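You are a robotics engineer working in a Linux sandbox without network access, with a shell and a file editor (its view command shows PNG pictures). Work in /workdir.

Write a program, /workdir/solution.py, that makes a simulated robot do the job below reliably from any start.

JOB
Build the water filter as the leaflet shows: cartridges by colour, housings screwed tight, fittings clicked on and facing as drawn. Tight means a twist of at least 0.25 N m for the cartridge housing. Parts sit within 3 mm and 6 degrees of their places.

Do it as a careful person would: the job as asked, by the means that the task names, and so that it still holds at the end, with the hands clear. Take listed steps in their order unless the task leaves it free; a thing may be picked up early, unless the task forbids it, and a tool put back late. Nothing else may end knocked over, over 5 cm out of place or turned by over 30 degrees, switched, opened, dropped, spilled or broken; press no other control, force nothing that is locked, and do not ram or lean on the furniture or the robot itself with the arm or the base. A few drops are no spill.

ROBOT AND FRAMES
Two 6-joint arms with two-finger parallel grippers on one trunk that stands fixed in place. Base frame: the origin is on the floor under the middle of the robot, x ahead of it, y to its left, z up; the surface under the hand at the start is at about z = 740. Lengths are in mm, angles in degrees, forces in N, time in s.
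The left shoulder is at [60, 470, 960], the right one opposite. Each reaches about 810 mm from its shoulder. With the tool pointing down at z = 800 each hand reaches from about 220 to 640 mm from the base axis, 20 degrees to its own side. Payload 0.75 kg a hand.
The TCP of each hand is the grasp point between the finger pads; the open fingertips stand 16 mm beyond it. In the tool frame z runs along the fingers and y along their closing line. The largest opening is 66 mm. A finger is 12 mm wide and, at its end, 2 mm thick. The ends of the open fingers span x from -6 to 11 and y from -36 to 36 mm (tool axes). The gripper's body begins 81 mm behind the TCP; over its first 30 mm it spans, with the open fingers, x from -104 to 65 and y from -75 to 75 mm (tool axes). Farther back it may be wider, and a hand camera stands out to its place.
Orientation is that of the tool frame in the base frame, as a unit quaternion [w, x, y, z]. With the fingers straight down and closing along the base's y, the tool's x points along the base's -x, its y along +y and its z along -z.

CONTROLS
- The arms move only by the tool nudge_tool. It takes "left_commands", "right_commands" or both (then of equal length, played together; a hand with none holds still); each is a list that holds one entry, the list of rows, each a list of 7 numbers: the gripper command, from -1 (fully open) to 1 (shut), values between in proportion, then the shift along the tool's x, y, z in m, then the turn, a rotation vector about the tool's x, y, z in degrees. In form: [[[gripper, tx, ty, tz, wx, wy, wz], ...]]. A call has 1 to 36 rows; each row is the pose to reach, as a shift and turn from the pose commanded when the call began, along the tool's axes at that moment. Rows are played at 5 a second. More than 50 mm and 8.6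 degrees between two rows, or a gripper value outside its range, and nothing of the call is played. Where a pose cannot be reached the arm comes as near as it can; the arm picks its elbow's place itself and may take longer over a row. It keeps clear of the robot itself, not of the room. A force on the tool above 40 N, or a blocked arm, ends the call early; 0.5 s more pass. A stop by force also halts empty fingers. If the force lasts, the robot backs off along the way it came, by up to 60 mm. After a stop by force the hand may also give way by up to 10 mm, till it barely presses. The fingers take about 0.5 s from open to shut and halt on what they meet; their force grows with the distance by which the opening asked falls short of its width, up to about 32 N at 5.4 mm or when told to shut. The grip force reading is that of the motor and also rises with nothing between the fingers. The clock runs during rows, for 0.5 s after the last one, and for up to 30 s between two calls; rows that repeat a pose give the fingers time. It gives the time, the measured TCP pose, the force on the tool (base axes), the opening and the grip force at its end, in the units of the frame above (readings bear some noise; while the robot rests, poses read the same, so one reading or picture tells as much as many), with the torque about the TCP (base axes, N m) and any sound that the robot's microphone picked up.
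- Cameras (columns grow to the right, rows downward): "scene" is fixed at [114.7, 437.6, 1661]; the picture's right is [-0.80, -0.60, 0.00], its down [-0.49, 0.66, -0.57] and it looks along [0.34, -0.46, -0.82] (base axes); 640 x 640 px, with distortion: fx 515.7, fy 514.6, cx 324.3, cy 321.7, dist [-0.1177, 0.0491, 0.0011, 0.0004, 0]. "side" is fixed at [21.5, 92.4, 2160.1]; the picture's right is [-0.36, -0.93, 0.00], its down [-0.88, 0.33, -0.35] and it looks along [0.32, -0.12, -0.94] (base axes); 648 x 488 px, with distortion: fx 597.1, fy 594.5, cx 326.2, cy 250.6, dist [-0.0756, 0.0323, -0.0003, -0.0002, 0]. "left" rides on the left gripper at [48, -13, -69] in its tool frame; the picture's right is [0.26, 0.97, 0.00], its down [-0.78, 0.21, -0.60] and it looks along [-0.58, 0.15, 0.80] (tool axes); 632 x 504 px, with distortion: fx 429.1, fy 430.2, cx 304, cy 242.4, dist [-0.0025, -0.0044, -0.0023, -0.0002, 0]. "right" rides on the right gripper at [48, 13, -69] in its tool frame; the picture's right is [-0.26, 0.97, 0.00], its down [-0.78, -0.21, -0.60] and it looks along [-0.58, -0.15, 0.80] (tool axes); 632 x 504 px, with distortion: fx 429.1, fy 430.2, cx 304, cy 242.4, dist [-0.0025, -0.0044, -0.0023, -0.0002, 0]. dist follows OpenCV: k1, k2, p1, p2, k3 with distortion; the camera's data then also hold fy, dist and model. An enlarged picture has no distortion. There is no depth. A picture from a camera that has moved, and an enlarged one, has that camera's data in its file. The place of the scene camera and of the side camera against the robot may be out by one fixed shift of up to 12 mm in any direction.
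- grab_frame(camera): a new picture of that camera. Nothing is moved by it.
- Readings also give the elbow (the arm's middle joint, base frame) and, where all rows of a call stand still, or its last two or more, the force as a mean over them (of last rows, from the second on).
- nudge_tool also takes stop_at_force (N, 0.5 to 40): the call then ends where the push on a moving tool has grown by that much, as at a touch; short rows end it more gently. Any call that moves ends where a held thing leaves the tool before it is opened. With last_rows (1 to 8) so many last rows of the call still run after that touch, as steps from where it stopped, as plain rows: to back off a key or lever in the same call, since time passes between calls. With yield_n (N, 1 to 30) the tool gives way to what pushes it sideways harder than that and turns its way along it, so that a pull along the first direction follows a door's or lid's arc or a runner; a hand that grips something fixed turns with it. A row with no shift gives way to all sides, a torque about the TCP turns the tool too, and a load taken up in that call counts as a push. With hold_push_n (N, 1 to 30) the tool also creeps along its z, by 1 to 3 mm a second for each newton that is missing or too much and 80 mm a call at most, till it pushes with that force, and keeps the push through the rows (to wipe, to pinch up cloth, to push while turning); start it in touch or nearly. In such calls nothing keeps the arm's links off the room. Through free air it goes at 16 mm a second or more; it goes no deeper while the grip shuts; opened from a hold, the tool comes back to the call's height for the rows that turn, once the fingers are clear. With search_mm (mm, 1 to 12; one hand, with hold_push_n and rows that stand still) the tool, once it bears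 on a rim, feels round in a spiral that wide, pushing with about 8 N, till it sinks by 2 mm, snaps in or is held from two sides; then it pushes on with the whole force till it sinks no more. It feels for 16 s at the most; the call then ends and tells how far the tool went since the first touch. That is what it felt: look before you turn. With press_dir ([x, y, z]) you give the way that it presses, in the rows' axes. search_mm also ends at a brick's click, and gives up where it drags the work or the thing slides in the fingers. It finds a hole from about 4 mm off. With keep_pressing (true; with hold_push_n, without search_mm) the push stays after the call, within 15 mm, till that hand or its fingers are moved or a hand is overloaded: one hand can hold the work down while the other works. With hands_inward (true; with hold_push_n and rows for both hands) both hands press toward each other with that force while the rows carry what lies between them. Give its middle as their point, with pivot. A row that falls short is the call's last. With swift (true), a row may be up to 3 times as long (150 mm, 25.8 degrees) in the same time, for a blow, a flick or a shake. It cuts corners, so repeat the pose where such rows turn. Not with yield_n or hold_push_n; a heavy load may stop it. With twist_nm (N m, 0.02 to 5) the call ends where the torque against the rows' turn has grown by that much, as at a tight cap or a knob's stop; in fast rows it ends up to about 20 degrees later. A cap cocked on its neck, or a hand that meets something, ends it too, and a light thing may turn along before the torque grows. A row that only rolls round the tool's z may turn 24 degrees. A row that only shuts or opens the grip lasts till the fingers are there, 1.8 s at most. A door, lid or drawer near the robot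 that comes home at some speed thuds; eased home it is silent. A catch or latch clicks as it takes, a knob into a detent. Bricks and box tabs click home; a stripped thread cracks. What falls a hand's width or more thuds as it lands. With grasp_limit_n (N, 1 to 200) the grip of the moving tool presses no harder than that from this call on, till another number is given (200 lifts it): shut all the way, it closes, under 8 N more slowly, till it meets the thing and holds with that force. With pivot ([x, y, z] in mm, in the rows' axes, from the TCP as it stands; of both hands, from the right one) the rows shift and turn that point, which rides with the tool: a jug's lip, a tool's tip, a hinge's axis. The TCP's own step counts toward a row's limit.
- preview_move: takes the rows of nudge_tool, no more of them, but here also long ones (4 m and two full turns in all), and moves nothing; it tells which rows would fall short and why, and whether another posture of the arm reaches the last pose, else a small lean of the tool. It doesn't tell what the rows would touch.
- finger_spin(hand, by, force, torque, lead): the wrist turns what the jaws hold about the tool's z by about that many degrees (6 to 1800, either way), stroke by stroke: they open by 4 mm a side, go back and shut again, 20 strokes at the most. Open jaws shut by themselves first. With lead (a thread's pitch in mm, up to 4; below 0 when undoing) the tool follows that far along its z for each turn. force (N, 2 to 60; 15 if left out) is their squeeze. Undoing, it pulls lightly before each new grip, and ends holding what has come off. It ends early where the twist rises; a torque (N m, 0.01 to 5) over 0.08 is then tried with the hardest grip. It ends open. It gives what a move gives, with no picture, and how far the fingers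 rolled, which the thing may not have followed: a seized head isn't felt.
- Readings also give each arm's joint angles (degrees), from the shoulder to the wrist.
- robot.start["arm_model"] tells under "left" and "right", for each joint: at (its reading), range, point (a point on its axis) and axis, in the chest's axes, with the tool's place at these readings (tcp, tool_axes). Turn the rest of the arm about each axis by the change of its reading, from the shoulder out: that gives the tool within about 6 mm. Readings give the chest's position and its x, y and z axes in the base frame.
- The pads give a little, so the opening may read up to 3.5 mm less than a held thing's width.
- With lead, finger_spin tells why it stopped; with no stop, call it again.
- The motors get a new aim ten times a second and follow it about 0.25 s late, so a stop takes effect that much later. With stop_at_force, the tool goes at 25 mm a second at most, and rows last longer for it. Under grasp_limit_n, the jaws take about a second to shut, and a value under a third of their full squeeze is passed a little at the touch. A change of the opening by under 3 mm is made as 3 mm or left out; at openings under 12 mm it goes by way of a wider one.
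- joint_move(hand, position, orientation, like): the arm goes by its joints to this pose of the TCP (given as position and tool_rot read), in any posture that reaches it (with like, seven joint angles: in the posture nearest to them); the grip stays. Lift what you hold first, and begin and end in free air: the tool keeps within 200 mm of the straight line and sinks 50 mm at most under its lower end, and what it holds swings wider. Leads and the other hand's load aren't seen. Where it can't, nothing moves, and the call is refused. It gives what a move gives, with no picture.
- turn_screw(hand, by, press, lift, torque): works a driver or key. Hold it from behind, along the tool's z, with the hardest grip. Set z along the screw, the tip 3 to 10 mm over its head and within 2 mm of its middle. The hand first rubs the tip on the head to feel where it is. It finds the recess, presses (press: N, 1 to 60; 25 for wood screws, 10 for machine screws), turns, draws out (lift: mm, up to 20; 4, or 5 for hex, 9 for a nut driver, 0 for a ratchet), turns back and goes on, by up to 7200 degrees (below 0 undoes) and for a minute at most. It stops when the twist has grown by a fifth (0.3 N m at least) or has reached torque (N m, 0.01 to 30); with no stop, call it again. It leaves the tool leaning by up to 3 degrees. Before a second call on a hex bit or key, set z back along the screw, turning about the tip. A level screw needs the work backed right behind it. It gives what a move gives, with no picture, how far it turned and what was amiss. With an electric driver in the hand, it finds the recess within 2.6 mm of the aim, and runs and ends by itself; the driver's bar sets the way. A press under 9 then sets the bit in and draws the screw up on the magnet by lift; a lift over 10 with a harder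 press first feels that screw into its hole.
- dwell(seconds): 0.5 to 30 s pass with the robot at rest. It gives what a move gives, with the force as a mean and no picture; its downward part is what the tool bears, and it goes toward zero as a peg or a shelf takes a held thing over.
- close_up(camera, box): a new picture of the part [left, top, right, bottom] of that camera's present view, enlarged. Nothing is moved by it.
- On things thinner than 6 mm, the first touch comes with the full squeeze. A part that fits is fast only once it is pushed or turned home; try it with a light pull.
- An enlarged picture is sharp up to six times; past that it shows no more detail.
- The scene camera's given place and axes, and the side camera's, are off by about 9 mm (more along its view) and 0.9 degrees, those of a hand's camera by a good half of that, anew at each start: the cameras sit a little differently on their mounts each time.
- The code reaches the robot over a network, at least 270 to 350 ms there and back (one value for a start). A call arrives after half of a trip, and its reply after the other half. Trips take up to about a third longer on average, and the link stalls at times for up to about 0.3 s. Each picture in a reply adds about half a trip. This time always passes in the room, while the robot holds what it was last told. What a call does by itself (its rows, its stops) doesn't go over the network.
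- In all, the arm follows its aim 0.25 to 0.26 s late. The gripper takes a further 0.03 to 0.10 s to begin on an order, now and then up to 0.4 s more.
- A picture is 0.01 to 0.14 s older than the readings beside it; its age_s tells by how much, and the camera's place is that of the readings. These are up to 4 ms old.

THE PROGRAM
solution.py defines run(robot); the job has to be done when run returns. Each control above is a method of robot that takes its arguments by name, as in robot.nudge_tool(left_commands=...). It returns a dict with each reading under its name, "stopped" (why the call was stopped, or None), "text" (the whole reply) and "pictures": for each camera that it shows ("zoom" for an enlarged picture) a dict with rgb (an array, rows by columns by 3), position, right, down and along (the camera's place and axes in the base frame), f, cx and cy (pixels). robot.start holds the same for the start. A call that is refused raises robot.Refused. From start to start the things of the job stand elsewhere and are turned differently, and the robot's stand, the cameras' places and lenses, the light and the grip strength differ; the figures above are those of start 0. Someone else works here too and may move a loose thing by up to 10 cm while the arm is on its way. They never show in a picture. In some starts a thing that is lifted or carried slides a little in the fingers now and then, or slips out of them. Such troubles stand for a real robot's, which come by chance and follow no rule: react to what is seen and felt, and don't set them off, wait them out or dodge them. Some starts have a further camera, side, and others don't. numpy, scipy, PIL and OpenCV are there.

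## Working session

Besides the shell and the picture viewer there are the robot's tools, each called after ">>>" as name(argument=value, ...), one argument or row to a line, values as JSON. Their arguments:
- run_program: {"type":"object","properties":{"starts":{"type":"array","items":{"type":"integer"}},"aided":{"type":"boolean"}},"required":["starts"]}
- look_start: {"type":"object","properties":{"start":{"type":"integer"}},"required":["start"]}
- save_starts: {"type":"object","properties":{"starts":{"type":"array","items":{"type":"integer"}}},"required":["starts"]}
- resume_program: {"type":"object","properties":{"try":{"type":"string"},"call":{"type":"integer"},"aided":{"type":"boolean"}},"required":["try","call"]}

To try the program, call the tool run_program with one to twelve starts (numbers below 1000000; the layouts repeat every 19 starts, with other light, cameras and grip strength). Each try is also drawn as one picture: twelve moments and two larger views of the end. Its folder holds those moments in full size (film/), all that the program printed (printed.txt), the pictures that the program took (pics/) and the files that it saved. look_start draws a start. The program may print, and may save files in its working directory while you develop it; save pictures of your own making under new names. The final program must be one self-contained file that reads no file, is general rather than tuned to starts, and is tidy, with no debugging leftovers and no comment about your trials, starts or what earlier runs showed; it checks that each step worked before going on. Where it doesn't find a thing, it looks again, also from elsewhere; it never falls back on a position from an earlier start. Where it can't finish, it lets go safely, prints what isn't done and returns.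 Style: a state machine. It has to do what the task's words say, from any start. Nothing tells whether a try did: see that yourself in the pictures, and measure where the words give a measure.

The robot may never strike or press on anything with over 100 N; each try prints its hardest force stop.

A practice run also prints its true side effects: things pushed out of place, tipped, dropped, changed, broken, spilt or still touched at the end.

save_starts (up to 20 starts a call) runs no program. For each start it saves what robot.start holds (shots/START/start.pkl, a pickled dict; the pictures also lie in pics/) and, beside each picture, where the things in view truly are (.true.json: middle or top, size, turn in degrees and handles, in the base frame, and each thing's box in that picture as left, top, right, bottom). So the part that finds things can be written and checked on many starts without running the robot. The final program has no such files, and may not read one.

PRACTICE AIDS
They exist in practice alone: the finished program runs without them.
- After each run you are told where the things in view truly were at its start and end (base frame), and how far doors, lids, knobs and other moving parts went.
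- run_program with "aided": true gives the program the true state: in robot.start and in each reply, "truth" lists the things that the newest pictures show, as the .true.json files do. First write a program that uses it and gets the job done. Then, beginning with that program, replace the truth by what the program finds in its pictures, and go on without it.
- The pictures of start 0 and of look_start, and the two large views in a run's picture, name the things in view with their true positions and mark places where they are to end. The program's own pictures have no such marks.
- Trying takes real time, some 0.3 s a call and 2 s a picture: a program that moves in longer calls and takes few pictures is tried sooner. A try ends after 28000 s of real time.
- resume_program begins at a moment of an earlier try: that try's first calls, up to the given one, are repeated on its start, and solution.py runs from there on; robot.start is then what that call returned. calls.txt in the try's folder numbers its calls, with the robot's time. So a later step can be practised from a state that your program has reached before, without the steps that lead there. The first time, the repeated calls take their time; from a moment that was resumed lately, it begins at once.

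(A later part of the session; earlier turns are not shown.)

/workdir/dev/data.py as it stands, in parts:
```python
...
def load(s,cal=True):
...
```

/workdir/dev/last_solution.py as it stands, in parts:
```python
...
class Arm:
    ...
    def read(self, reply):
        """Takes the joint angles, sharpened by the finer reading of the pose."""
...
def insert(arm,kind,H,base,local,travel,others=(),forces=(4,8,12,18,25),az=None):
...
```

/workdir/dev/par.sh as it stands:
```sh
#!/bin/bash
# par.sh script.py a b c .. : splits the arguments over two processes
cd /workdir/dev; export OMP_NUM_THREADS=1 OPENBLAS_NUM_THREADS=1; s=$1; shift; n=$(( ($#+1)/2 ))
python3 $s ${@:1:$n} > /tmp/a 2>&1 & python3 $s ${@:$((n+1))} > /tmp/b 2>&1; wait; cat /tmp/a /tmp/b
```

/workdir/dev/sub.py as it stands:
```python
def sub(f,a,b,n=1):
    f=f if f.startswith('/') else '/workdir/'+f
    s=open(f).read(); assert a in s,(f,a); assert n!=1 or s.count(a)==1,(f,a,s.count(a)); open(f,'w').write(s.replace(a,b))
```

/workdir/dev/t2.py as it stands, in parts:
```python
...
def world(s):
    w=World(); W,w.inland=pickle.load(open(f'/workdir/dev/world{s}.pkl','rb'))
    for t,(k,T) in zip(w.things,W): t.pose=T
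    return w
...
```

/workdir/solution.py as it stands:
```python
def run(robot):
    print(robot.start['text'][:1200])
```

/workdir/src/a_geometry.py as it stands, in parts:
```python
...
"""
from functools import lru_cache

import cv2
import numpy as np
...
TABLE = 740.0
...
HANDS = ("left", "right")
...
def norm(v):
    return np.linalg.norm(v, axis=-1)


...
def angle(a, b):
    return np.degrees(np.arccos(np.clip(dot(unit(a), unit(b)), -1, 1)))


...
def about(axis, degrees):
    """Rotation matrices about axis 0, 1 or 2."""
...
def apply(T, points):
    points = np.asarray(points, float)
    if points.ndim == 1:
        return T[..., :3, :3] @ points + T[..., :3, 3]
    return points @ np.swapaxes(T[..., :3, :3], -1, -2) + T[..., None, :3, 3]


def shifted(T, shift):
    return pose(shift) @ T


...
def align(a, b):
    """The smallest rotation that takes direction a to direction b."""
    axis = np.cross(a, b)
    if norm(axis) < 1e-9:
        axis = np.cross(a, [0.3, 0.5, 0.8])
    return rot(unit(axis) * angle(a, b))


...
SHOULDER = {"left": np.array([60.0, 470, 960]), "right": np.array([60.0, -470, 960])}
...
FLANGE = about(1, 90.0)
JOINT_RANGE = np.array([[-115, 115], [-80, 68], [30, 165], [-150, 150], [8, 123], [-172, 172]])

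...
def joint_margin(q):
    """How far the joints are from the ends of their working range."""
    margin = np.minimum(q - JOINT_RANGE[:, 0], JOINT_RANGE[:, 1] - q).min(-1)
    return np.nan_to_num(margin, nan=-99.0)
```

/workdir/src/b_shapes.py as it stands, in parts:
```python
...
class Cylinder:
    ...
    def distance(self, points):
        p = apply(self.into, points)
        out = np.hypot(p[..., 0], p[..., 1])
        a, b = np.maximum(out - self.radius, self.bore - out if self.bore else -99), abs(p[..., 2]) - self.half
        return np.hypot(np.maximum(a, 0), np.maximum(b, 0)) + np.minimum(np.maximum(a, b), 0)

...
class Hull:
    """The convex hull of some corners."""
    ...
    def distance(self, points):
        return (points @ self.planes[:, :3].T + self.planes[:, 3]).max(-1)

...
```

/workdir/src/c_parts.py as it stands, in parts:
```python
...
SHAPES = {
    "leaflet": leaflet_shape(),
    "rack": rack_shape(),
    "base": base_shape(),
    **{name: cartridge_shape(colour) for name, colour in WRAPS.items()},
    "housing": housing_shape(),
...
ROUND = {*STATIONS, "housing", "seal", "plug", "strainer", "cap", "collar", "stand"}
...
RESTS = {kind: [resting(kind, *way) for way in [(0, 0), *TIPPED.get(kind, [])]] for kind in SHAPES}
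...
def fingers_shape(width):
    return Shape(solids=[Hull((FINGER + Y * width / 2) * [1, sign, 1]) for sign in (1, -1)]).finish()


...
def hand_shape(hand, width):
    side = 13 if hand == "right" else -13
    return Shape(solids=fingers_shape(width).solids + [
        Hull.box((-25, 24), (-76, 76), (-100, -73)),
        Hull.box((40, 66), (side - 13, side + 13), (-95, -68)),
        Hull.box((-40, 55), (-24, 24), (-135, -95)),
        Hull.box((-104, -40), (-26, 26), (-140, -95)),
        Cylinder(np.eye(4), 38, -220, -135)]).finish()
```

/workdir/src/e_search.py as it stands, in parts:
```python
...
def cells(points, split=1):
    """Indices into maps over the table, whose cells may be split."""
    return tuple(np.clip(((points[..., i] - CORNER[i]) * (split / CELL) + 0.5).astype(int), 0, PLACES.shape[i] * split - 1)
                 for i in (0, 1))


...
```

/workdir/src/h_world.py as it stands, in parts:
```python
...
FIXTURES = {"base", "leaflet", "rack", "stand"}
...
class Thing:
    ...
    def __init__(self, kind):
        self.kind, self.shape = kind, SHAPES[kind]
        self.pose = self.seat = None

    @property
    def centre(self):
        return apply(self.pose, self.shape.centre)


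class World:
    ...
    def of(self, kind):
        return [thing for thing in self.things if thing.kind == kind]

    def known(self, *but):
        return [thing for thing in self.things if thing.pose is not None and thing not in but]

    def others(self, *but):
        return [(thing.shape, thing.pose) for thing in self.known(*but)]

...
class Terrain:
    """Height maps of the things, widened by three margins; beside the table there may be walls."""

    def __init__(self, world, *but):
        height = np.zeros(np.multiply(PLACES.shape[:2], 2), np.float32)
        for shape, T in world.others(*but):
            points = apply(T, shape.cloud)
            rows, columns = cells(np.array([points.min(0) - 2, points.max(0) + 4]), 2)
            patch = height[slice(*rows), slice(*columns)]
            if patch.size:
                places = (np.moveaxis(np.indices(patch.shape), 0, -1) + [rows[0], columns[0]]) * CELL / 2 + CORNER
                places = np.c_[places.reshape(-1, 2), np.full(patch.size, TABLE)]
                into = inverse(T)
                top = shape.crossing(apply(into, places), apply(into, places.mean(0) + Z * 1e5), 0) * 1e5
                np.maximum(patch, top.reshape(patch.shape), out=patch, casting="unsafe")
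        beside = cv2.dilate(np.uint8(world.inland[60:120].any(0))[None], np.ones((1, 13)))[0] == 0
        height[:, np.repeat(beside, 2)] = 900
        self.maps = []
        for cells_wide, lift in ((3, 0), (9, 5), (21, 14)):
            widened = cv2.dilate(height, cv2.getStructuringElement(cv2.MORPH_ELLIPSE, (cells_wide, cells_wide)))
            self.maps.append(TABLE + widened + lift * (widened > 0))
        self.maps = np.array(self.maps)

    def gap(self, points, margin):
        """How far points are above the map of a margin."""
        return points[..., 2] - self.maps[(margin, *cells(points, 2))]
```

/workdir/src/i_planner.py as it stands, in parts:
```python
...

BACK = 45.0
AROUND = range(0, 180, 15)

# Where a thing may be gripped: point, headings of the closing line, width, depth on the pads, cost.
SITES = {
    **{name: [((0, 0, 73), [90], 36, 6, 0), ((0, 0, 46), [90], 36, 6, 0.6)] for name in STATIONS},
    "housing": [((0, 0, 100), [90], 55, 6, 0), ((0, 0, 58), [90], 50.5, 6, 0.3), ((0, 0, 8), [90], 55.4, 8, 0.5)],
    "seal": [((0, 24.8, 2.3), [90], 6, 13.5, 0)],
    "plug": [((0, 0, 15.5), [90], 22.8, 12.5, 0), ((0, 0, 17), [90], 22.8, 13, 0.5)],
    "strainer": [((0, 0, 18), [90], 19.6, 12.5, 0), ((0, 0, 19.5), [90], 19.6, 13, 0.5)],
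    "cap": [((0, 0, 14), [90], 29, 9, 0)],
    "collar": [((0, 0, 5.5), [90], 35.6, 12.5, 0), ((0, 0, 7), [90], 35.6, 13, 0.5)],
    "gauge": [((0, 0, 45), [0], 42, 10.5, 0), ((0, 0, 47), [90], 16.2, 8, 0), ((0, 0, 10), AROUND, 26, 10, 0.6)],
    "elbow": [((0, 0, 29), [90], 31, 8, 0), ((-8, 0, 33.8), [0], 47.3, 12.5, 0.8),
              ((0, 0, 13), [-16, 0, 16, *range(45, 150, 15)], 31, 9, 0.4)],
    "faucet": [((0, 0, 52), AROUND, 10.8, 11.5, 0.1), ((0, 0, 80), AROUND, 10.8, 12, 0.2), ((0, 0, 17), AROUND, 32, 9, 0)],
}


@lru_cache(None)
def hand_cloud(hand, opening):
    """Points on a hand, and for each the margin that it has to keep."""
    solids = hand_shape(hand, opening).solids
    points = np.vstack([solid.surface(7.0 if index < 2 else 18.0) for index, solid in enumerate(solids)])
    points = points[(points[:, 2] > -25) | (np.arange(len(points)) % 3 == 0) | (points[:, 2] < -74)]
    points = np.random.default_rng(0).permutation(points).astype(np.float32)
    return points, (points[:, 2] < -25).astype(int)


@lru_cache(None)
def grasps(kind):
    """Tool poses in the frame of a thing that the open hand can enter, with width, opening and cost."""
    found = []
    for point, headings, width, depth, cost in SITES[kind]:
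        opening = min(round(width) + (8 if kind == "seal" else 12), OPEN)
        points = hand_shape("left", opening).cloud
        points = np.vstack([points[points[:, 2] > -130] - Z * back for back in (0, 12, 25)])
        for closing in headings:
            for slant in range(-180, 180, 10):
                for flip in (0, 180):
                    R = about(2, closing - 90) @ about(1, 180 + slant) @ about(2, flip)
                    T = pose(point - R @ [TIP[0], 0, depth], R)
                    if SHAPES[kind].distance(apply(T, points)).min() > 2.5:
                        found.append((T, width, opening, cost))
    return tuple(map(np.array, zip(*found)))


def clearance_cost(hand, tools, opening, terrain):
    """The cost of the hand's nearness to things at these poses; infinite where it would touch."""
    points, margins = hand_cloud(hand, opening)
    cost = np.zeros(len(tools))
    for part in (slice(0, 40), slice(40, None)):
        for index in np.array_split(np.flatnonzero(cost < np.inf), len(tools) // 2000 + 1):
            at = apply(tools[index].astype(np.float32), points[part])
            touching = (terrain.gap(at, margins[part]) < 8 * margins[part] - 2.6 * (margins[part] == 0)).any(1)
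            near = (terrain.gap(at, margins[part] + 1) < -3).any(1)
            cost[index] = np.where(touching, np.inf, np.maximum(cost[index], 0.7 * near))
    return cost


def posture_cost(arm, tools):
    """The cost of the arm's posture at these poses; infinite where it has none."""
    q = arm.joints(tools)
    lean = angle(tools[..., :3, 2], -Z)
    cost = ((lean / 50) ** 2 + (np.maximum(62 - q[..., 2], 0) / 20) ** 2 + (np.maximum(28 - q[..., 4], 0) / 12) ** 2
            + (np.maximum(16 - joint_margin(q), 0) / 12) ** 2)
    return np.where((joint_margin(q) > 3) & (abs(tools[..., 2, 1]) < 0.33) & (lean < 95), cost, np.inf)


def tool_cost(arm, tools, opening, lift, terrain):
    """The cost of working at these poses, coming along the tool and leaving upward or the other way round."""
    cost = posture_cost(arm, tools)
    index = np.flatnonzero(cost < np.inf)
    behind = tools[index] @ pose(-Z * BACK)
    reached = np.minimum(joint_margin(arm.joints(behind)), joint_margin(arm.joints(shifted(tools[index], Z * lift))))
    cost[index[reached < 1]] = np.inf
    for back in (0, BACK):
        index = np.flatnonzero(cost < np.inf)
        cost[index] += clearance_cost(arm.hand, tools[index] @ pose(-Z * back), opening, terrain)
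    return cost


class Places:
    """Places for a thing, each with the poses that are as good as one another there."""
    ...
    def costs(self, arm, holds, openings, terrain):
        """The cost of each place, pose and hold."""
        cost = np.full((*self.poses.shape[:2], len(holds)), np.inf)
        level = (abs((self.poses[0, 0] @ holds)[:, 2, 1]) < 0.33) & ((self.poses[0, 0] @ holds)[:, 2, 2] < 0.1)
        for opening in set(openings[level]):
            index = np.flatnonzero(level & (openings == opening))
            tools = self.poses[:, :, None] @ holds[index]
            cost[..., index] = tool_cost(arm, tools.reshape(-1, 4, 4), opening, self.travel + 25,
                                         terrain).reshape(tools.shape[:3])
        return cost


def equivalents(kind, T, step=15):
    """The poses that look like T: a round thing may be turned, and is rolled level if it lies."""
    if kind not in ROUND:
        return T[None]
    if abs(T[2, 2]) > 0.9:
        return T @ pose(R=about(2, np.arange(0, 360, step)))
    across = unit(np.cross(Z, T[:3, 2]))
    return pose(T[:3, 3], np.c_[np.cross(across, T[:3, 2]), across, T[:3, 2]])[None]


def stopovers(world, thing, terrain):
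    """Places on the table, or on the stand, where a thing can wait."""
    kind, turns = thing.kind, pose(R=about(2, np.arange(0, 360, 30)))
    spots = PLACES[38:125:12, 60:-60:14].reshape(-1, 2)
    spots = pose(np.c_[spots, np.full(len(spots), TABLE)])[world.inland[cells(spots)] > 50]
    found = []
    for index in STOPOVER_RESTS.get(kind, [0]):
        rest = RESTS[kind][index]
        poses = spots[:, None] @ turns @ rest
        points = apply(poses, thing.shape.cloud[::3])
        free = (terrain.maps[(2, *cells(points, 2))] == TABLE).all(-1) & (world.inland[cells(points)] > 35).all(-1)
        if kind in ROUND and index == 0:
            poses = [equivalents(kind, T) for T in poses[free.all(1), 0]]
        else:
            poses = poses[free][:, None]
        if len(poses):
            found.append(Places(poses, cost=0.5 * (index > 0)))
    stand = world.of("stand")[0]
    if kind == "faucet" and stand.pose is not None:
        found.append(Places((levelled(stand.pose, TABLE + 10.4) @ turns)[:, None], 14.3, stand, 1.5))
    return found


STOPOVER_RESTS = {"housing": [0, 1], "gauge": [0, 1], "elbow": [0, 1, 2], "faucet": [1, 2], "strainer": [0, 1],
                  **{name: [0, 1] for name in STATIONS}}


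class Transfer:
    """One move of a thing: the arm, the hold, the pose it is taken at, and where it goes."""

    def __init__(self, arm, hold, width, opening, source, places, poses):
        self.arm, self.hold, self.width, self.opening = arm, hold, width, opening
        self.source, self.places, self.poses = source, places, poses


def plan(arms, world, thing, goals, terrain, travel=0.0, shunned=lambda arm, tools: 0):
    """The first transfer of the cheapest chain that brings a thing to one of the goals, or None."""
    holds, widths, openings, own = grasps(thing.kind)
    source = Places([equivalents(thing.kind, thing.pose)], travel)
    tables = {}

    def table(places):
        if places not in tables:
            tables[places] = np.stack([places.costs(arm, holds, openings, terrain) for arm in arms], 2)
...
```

```bash
cd /workdir; python3 - <<'E'
import sys; sys.path.insert(0,'dev')
from sub import sub
sub('src/a_geometry.py','[[-115, 115], [-80, 68], [30, 165], [-150, 150], [8, 123], [-172, 172]]','[[-115, 115], [-80, 69.3], [30, 165], [-160, 160], [9, 123], [-171, 171]]')
f='src/i_planner.py'
s=open(f).read(); a=s.index('BACK = 45'); b=s.index('@lru_cache(None)\ndef hand_cloud')
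s=s[:a]+'''BACK = 45.0


def round_z(*headings):
    return about(2, np.array(headings or range(0, 180, 15)))[..., 0]


def round_y(*slopes):
    return about(1, np.array(slopes, float))[..., 0]


# Where a thing may be gripped: point, closing lines, width, depth on the pads, cost.
SITES = {
    **{name: [((0, 0, 73), [Y], 36, 6, 0), ((0, 0, 46), [Y], 36, 6, 0.6)] for name in STATIONS},
    "housing": [((0, 0, 100), [Y], 55, 6, 0), ((0, 0, 58), [Y], 50.5, 6, 0.3), ((0, 0, 58), [Y], 50.5, 12, 0.9),
                ((0, 0, 8), [Y], 55.4, 8, 0.7)],
    "seal": [((0, 24.8, 2.3), [Y], 6, 13.5, 0)],
    "plug": [((0, 0, 15.5), [Y], 22.8, 12.5, 0), ((0, 0, 17), [Y], 22.8, 13, 0.5)],
    "strainer": [((0, 0, 18), [Y], 19.6, 12.5, 0), ((0, 0, 19.5), [Y], 19.6, 13, 0.5)],
    "cap": [((0, 0, 14), [Y], 29, 9, 0)],
    "collar": [((0, 0, 5.5), [Y], 35.6, 12.5, 0), ((0, 0, 7), [Y], 35.6, 13, 0.5)],
    "gauge": [((0, 0, 45), [X], 42, 10.5, 0), ((0, 0, 47), [Y], 16.2, 8, 0), ((0, 0, 10), round_z(), 26, 10, 0.6),
              ((0, 0, 45), round_y(-50, -35, -18, 18, 35, 50), 42, 11.5, 0.5)],
    "elbow": [((0, 0, 29), round_z(60, 75, 90, 105, 120), 31, 8, 0), ((-8, 0, 33.8), [X], 47.3, 12.5, 0.8),
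              ((0, 0, 13), round_z(), 31, 10, 0.4), ((0, 0, 22), [Z], 44, 10, 0.8)],
    "faucet": [((0, 0, 52), round_z(), 10.8, 11.5, 0.1), ((0, 0, 80), round_z(), 10.8, 12, 0.2),
               ((0, 0, 17), round_z(), 32, 9, 0), ((33, 0, 123.6), [Z], 10.8, 12.5, 2.5)],
}
STOPOVER_RESTS = {"housing": [0, 1], "gauge": [0, 1], "elbow": [0, 1, 2], "faucet": [1, 2], "strainer": [0, 1],
                  **{name: [0, 1] for name in STATIONS}}


'''+s[b:]
a=s.index('    for point, headings'); b=s.index('    return tuple(map')
s=s[:a]+'''    for point, lines, width, depth, cost in SITES[kind]:
        opening = min(round(width) + (8 if kind == "seal" else 12), OPEN)
        points = hand_shape("left", opening).cloud
        points = np.vstack([points[points[:, 2] > -130] - Z * back for back in (0, 12, 25)])
        shut = fingers_shape(round(width) + 4).cloud
        for line, slant, flip in product(lines, range(-180, 180, 10), (0, 180)):
            R = align(Y, line) @ about(1, 180 + slant) @ about(2, flip)
            T = pose(point - R @ [TIP[0], 0, depth], R)
            if SHAPES[kind].distance(apply(T, shut)).min() > 0.5 and SHAPES[kind].distance(apply(T, points)).min() > 2.5:
                found.append((T, width, opening, cost))
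'''+s[b:]
s=s.replace('''STOPOVER_RESTS = {"housing": [0, 1], "gauge": [0, 1], "elbow": [0, 1, 2], "faucet": [1, 2], "strainer": [0, 1],
                  **{name: [0, 1] for name in STATIONS}}


class Transfer''','class Transfer')
a=s.index('    cost = ((lean / 50)'); b=s.index('def tool_cost')
s=s[:a]+'''    cost = ((lean / 50) ** 2 + (tools[..., 2, 1] / 0.45) ** 2 + (np.maximum(62 - q[..., 2], 0) / 20) ** 2
            + (np.maximum(28 - q[..., 4], 0) / 12) ** 2 + (np.maximum(12 - joint_margin(q), 0) / 8) ** 2)
    return np.where((joint_margin(q) > 1.5) & (lean < 95), cost, np.inf)


'''+s[b:]
s=s.replace("cost[index[reached < 1]]","cost[index[reached < 0.5]]")
a=s.index('        level = (abs('); b=s.index('        for opening in set')
s=s[:a]+'''        tilts = (self.poses[0, :, None] @ holds)[..., 2, :3]
        level = ((abs(tilts[..., 1]) < 0.66) & (tilts[..., 2] < 0.1)).any(0)
'''+s[b:]
s=s.replace('''    return pose(T[:3, 3], np.c_[np.cross(across, T[:3, 2]), across, T[:3, 2]])[None]''','''    return pose(T[:3, 3], np.c_[np.cross(across, T[:3, 2]), across, T[:3, 2]] @ about(2, np.arange(-40, 41, 10)))''')
s=s.replace('''a round thing may be turned, and is rolled level if it lies.''','''a round thing may be turned about its axis.''')
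a=s.index('def plan(')
s=s[:a]+'''def pick_cost(arms, thing, terrain):
    """The cost of taking a thing with each of its equivalent poses, each arm and each hold."""
    holds, _, openings, _ = grasps(thing.kind)
    source = Places([equivalents(thing.kind, thing.pose)], thing.travel)
    return np.stack([source.costs(arm, holds, openings, terrain)[0] for arm in arms], 1)


def plan(arms, world, thing, goal, terrain, ahead=None):
    """The first transfer of the cheapest chain that brings a thing to the goal, or None. Given the
    terrain that lies ahead, the thing is only brought to where it can wait for that time."""
    holds, widths, openings, own = grasps(thing.kind)

    def step(places):
        costs = [places.costs(arm, holds, openings, ahead or terrain).min(1) for arm in arms]
        return np.stack(costs, 1) + places.cost + own

    first = pick_cost(arms, thing, terrain)
    if first.min() == np.inf:
        return None
    stops, onward = [goal], step(goal)
    if ahead or (first.min(0) + onward).min() > 4.5:
        stops += stopovers(world, thing, ahead or terrain)
        steps = np.concatenate([onward, *map(step, stops[1:])])
        rest = np.r_[0, np.full(len(steps) - 1, np.inf)]
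        for _ in range(3):
            rest = np.minimum(rest, 3 + (steps + (steps + rest[:, None, None]).min(0)).min((1, 2)))
        rest[0] = np.inf if ahead else 0
        onward = steps + rest[:, None, None]
    total = first.min(0) + onward
    if total.min() == np.inf:
        return None
    place, hand, hold = np.unravel_index(total.argmin(), total.shape)
    places, poses = [(places, poses) for places in stops for poses in places.poses][place]
    source = equivalents(thing.kind, thing.pose)[first[:, hand, hold].argmin()]
    transfer = Transfer(arms[hand], holds[hold], widths[hold], openings[hold], source, places, poses)
    transfer.cost = total.min()
    return transfer
'''
open(f,'w').write(s)
sub('src/a_geometry.py','from functools import lru_cache\n','from functools import lru_cache\nfrom itertools import product\n')
sub('src/h_world.py','''        self.pose = self.seat = None
''','''        self.pose = self.seat = None
        self.travel = 0.0
''')
sub('src/h_world.py','''    def __init__(self, world, *but):
        height = np.zeros(np.multiply(PLACES.shape[:2], 2), np.float32)
        for shape, T in world.others(*but):''','''    def __init__(self, world, *but, more=()):
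        height = np.zeros(np.multiply(PLACES.shape[:2], 2), np.float32)
        for shape, T in [*world.others(*but), *more]:''')
E
cat > src/k_job.py <<'E'


# ---------------------------------------------------------------- the job

class Seat:
    """Where a kind of thing belongs on the base, how high above that it is let go, and its way down."""

    def __init__(self, step, kind, place, height, travel, above=0.0):
        self.step, self.kind, self.travel, self.above = step, kind, travel, above
        self.local = pose([*place, height])

    def pose(self, base):
        return base @ self.local

    def goal(self, base):
        return Places([equivalents(self.kind, shifted(self.pose(base), Z * self.above))], self.travel)


def leaflet(base):
    """The seats in the order of the leaflet's steps; within a step, the farthest first."""
    stations = [(x, 0) for x in STATIONS.values()]
    seats = [*(Seat(2, "seal", place, DECK, 0, 16) for place in stations),
             *(Seat(3, name, (x, 0), DECK + 14.6, 16.2) for name, x in STATIONS.items()),
             *(Seat(4, "plug", place, DECK + 89.6, 9.8) for place in stations),
             *(Seat(5, "housing", place, DECK + 4.5, 99, 6) for place in stations),
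             Seat(6, "strainer", INLET, DECK + 1.5, 13.3),
             Seat(7, "gauge", GAUGE_PIN, DECK, 15.8), Seat(7, "elbow", INLET, DECK, 23.4),
             Seat(8, "collar", CAP_PIN, DECK, 23.8), Seat(8, "collar", TAP_PIN, DECK, 23.8),
             Seat(9, "cap", CAP_PIN, DECK + 9, 14.8), Seat(9, "faucet", TAP_PIN, DECK + 9, 14.8)]
    return sorted(seats, key=lambda seat: (seat.step, -norm(seat.pose(base)[:3, 3] - list(SHOULDER.values())).min()))
E
cat > dev/t4.py <<'E'
from t2 import *
def why(s,arms,w,th,goal):
    H,W,O,C=grasps(th.kind); ter=Terrain(w,th); t=f'   WHY {s} {th.kind} at {th.centre.round()} ->{goal.poses[0,0,:3,3].round()}'
    for n,pl in (('src',Places([equivalents(th.kind,th.pose)])),('goal',goal)):
        for a in arms:
            c=pl.costs(a,H,O,ter)[0].min(0); p=posture_cost(a,pl.poses[0][:,None]@H)
            if np.isfinite(p).any(): t+=f' | {n} {a.hand[0]} ik {np.isfinite(p).sum()} ok {sorted(set(angle(H[np.isfinite(c),:3,2],-Z).round().astype(int).tolist()))}'
    print(t)
def do(w,th,tr):
    c=Places([tr.poses],tr.places.travel).costs(tr.arm,tr.hold[None],np.array([tr.opening]),Terrain(w,th))[0,:,0]; P=tr.poses[c.argmin()]; th.pose=P
    return f" {tr.arm.hand[0]}{angle((tr.source@tr.hold)[:3,2],-Z):.0f}>{angle((P@tr.hold)[:3,2],-Z):.0f}"+('S' if tr.places.host else '')
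def sim(s,w,arms):
    t0=time.time(); txt=[]; n=0; B=w.base.pose; seats=leaflet(B); towers=[(SHAPES['housing'],x.pose(B)) for x in seats if x.kind=='housing']
    for k,seat in enumerate(seats):
        if k and seat.step!=seats[k-1].step and seat.step in(3,5):
            more=[(SHAPES[x.kind],x.pose(B)) for x in seats if x.step in((3,4) if seat.step==3 else (5,))]
            for th in w.known():
                later=[x for x in seats[k:] if x.kind==th.kind]
                if later and not th.seat and th.centre[0]>B[0,3]:
                    now,then=(pick_cost(arms,th,Terrain(w,th,more=m)).min() for m in ((),more))
                    if then>now+1.5:
                        g=min(later,key=lambda x:norm(x.pose(B)[:3,3]-th.centre)).goal(B); tr=plan(arms,w,th,g,Terrain(w,th),Terrain(w,th,more=towers if later[0].step>5 else more if later[0].step==5 else more[:3]))
                        txt.append(f'[{th.kind[:4]}'+(do(w,th,tr) if tr else ' NONE')+']'); n+=1
                        if not tr: why(s,arms,w,th,g)
        goal=seat.goal(B); out=''; ths=[t for t in w.of(seat.kind) if not t.seat]
        trs=[plan(arms,w,t,goal,Terrain(w,t)) for t in ths]; i=int(np.argmin([t.cost if t else 99 for t in trs])); th,tr=ths[i],trs[i]
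        for i in range(5):
            if tr is None: out+=' NONE'; why(s,arms,w,th,goal); break
            out+=do(w,th,tr)+(f'({tr.cost:.1f})' if i==0 else ''); n+=1
            if tr.places is goal: break
            tr=plan(arms,w,th,goal,Terrain(w,th))
        th.pose=seat.pose(B); th.seat=seat; txt.append(seat.kind[:4]+out)
    print(s,'; '.join(t for t in txt if os.environ.get('V') or '[' in t or 'NONE' in t or float(t.split('(')[1].split(')')[0])>9),n,'t',round(time.time()-t0))
if __name__=='__main__':
  for s in map(int,sys.argv[1:]):
    _,_,arms,_,_=load(s); sim(s,world(s),[arms[h] for h in HANDS])
E
dev/par.sh t4.py 32 33 34 35 36 37 38 43 46 47
```

```text
32 fauc r46>50S(10.0) r40>40 23 t 57
33  23 t 53
   WHY 34 seal at [554. 268. 766.] ->[562. -73. 786.] | src l ik 300 ok [0, 10, 20, 30, 40] | goal r ik 80 ok [10, 20, 30, 40]
   WHY 34 seal at [572. 203. 766.] ->[ 560. -157.  786.] | src l ik 214 ok [0, 10, 20, 30, 40] | goal r ik 189 ok [0, 10, 20, 30, 40]
   WHY 34 seal at [590. 137. 766.] ->[ 557. -241.  786.] | src l ik 107 ok [10, 20, 30, 40] | goal r ik 285 ok [0, 10, 20, 30, 40]
   WHY 34 collar at [ 685. -252.  745.] ->[ 585. -310.  770.] | src r ik 242 ok [20, 30] | goal r ik 962 ok [0, 10, 20, 30, 40]
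   WHY 34 plug at [705. 129. 749.] ->[ 557. -241.  860.] | src l ik 34 ok [] | goal r ik 1048 ok [0, 10, 20, 30, 40, 50, 60, 70, 80, 90]
   WHY 34 cap at [ 690. -356.  753.] ->[ 525. -308.  779.] | src r ik 172 ok [] | goal r ik 594 ok [10, 20, 30, 40, 50, 60, 70, 80]
34 seal NONE; seal NONE; seal NONE; [coll NONE]; plug NONE; cap NONE 18 t 50
   WHY 35 plug at [612.  17. 750.] ->[ 490. -182.  860.] | src l ik 80 ok [] | src r ik 10 ok [] | goal l ik 16 ok [] | goal r ik 1184 ok [0, 10, 20, 30, 40, 50, 60, 70, 80, 90]
35 [elbo r32>33]; plug NONE 24 t 43
   WHY 36 plug at [671.  87. 750.] ->[ 538. -129.  860.] | src l ik 46 ok [] | goal l ik 64 ok [70, 80] | goal r ik 740 ok [10, 20, 30, 40, 50, 60, 70, 80, 90]
36 [plug l30>30]; plug NONE 24 t 52
   WHY 37 cap at [629. -22. 753.] ->[ 468. -148.  779.] | src r ik 10 ok [] | goal l ik 26 ok [] | goal r ik 564 ok [20, 30, 40, 50, 60, 70, 80]
37 elbo l35>36(11.7) r40>50 l0>0; cap NONE 22 t 72
38 [plug r40>40] 27 t 49
   WHY 43 collar at [ 475. -266.  744.] ->[612. -15. 770.] | src r ik 1154 ok [0, 10, 20, 30, 40, 50] | goal l ik 38 ok [] | goal r ik 100 ok []
43 coll NONE 24 t 42
46 [elbo r32>33] 24 t 56
   WHY 47 elbow at [ 641. -126.  753.] ->[548. 100. 770.] | src r ik 70 ok [] | goal l ik 159 ok [10, 20, 30, 40, 50, 60, 70] | goal r ik 4 ok []
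47 [plug l30>30]; elbo NONE 26 t 64
```

```bash
cd /workdir; python3 - <<'E'
import sys; sys.path.insert(0,'dev')
from sub import sub
sub('src/a_geometry.py','[9, 123]','[6, 123]')
sub('src/c_parts.py','''        Hull.box((40, 66), (side - 13, side + 13), (-95, -68)),''','''        Hull([(x, side + y, z) for x, z in ((56, -66), (38, -79), (68, -83), (51, -96)) for y in (-13, 13)]),''')
sub('src/h_world.py','''        self.maps = []
        for cells_wide, lift in ((3, 0), (9, 5), (21, 14)):
            widened = cv2.dilate(height, cv2.getStructuringElement(cv2.MORPH_ELLIPSE, (cells_wide, cells_wide)))
            self.maps.append(TABLE + widened + lift * (widened > 0))
        self.maps = np.array(self.maps)
''','''        self.maps = TABLE + np.array([cv2.dilate(height, cv2.getStructuringElement(cv2.MORPH_ELLIPSE, (size, size)))
                                      for size in (3, 5, 11, 21)])
        self.room = cv2.distanceTransform(np.uint8(height == 0), cv2.DIST_L2, 5) * CELL / 2
''')
sub('src/h_world.py','widened by three margins','widened by four margins')
f='src/i_planner.py'
sub(f,'''            touching = (terrain.gap(at, margins[part]) < 8 * margins[part] - 2.6 * (margins[part] == 0)).any(1)
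            near = (terrain.gap(at, margins[part] + 1) < -3).any(1)
            cost[index] = np.where(touching, np.inf, np.maximum(cost[index], 0.7 * near))
''','''            for wider, (least, price) in enumerate((((-2.6, 3), np.inf), ((-3, 7), 1.2), ((-3, 14), 0.4))):
                near = (terrain.gap(at, margins[part] + wider) < np.take(least, margins[part])).any(1)
                cost[index[near]] = np.maximum(cost[index[near]], price)
                index, at = index[~near], at[~near]
''')
sub(f,"product(lines, range(-180, 180, 10), (0, 180))","product(lines, range(-180, 180, 5 if kind in ROUND else 10), (0, 180))")
sub(f,"def equivalents(kind, T, step=15):","def equivalents(kind, T, step=10):")
s=open(f).read(); a=s.index('def stopovers'); b=s.index('    stand = world.of')
s=s[:a]+'''def stopovers(world, thing, terrain, away_from=None):
    """Places on the table, or on the stand, where a thing can wait."""
    kind, turns = thing.kind, pose(R=about(2, np.arange(0, 360, 30)))
    room = np.minimum(terrain.room[::2, ::2], world.inland - 25)
    room[(PLACES[..., 0] < 280) | (np.min([norm(PLACES - at[:2]) for at in SHOULDER.values()], 0) > 620)] = 0
    if away_from is not None:
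        room[norm(PLACES - away_from[:2]) < 190] = 0
    spots = []
    while room.max() > 25 and len(spots) < 70:
        spots.append(PLACES[np.unravel_index(room.argmax(), room.shape)])
        room[norm(PLACES - spots[-1]) < 35 + 0.1 * abs(spots[-1][1])] = 0
    spots = pose(np.c_[np.reshape(spots, (-1, 2)), np.full(len(spots), TABLE)])
    found = []
    for index in STOPOVER_RESTS.get(kind, [0]):
        poses = spots[:, None] @ turns @ RESTS[kind][index]
        points = apply(poses, thing.shape.cloud[::3])
        free = (terrain.room[cells(points, 2)] > 12).all(-1) & (world.inland[cells(points)] > 30).all(-1)
        if kind in ROUND and index == 0:
            poses = [equivalents(kind, T, 20) for T in poses[free.all(1), 0]]
        else:
            poses = poses[free][:, None]
        if len(poses):
            found.append(Places(poses, cost=0.5 * (index > 0)))
'''+s[b:]
s=s.replace("goal, terrain, ahead=None):","goal, terrain, ahead=None, away_from=None):").replace("stopovers(world, thing, ahead or terrain)","stopovers(world, thing, ahead or terrain, away_from)")
open(f,'w').write(s)
f='dev/t4.py'
s=open(f).read(); a=s.index("        if k and seat.step"); b=s.index("        goal=seat.goal")
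s=s[:a]+'''        if seat.kind in('sediment','carbon','resin','plug','housing','faucet','gauge'):
            for th in w.known():
                later=[j for j in range(k+1,19) if seats[j].kind==th.kind]
                if later and not th.seat and th.centre[0]>B[0,3]:
                    loose=[t for t in w.known() if not t.seat and t.kind not in FIXTURES]
                    now,then=(pick_cost(arms,th,Terrain(w,*loose,more=m)).min() for m in ((),[(SHAPES[seat.kind],seat.pose(B))]))
                    if then>now+1.5:
                        g=seats[later[0]].goal(B); tr=plan(arms,w,th,g,Terrain(w,th),Terrain(w,th,more=[(SHAPES[x.kind],x.pose(B)) for x in seats[k:later[0]]]))
                        txt.append(f'[{th.kind[:4]}'+(do(w,th,tr) if tr else ' NONE')+']'); n+=1
                        if not tr: why(s,arms,w,th,g)
'''+s[b:]
open(f,'w').write(s)
E
dev/par.sh t4.py 32 33 34 35 36 37 38 43 46 47
```

```text
32 fauc r36>60S(10.1) r40>40 23 t 93
33 elbo r1>1(9.8) r40>50 l0>0 24 t 95
34 [cap r25>25] 26 t 77
35 [elbo r32>33] 25 t 70
36 [plug l35>35] 26 t 77
   WHY 37 cap at [629. -22. 753.] ->[ 468. -148.  779.] | src r ik 17 ok [] | goal l ik 80 ok [] | goal r ik 1678 ok [10, 15, 20, 25, 30, 35, 40, 45, 50, 55, 60, 65, 70, 75, 80]
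37 elbo l35>36(11.7) l40>50 l0>0; cap NONE 22 t 96
38  25 t 69
43  24 t 45
46 [elbo r32>33] 23 t 66
47 [elbo r30>30] 28 t 101
```

```bash
cd /workdir; ls; wc -l src/*.py dev/*.py; cat dev/build.sh
```

```text
__pycache__
dev
pics
runs
shots
solution.py
src
start0
v
   166 src/a_geometry.py
   236 src/b_shapes.py
   158 src/c_parts.py
   161 src/d_vision.py
   173 src/e_search.py
   175 src/f_arm.py
    92 src/g_calibration.py
   131 src/h_world.py
   202 src/i_planner.py
    30 src/k_job.py
    29 dev/cal1.py
    29 dev/col.py
    16 dev/core.py
    26 dev/data.py
    23 dev/e1.py
    20 dev/e2.py
    20 dev/e3.py
    40 dev/e4.py
    15 dev/e5.py
    29 dev/e6.py
    36 dev/errfit.py
    10 dev/errs.py
    67 dev/fitbase.py
    50 dev/fitparts.py
    49 dev/kin0.py
  1029 dev/last_solution.py
    16 dev/mont.py
    10 dev/ortho.py
     3 dev/sub.py
    27 dev/surv.py
     8 dev/t.py
    17 dev/t2.py
     9 dev/t3.py
    36 dev/t4.py
    78 dev/vis0.py
   121 dev/x0.py
    19 dev/x1.py
  3356 total
#!/bin/bash
# build.sh            -> final solution.py ; build.sh FILE.. -> sources + dev files
cd /workdir; cat src/*.py "$@" > solution.py; python3 -m py_compile solution.py && wc -l solution.py
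```

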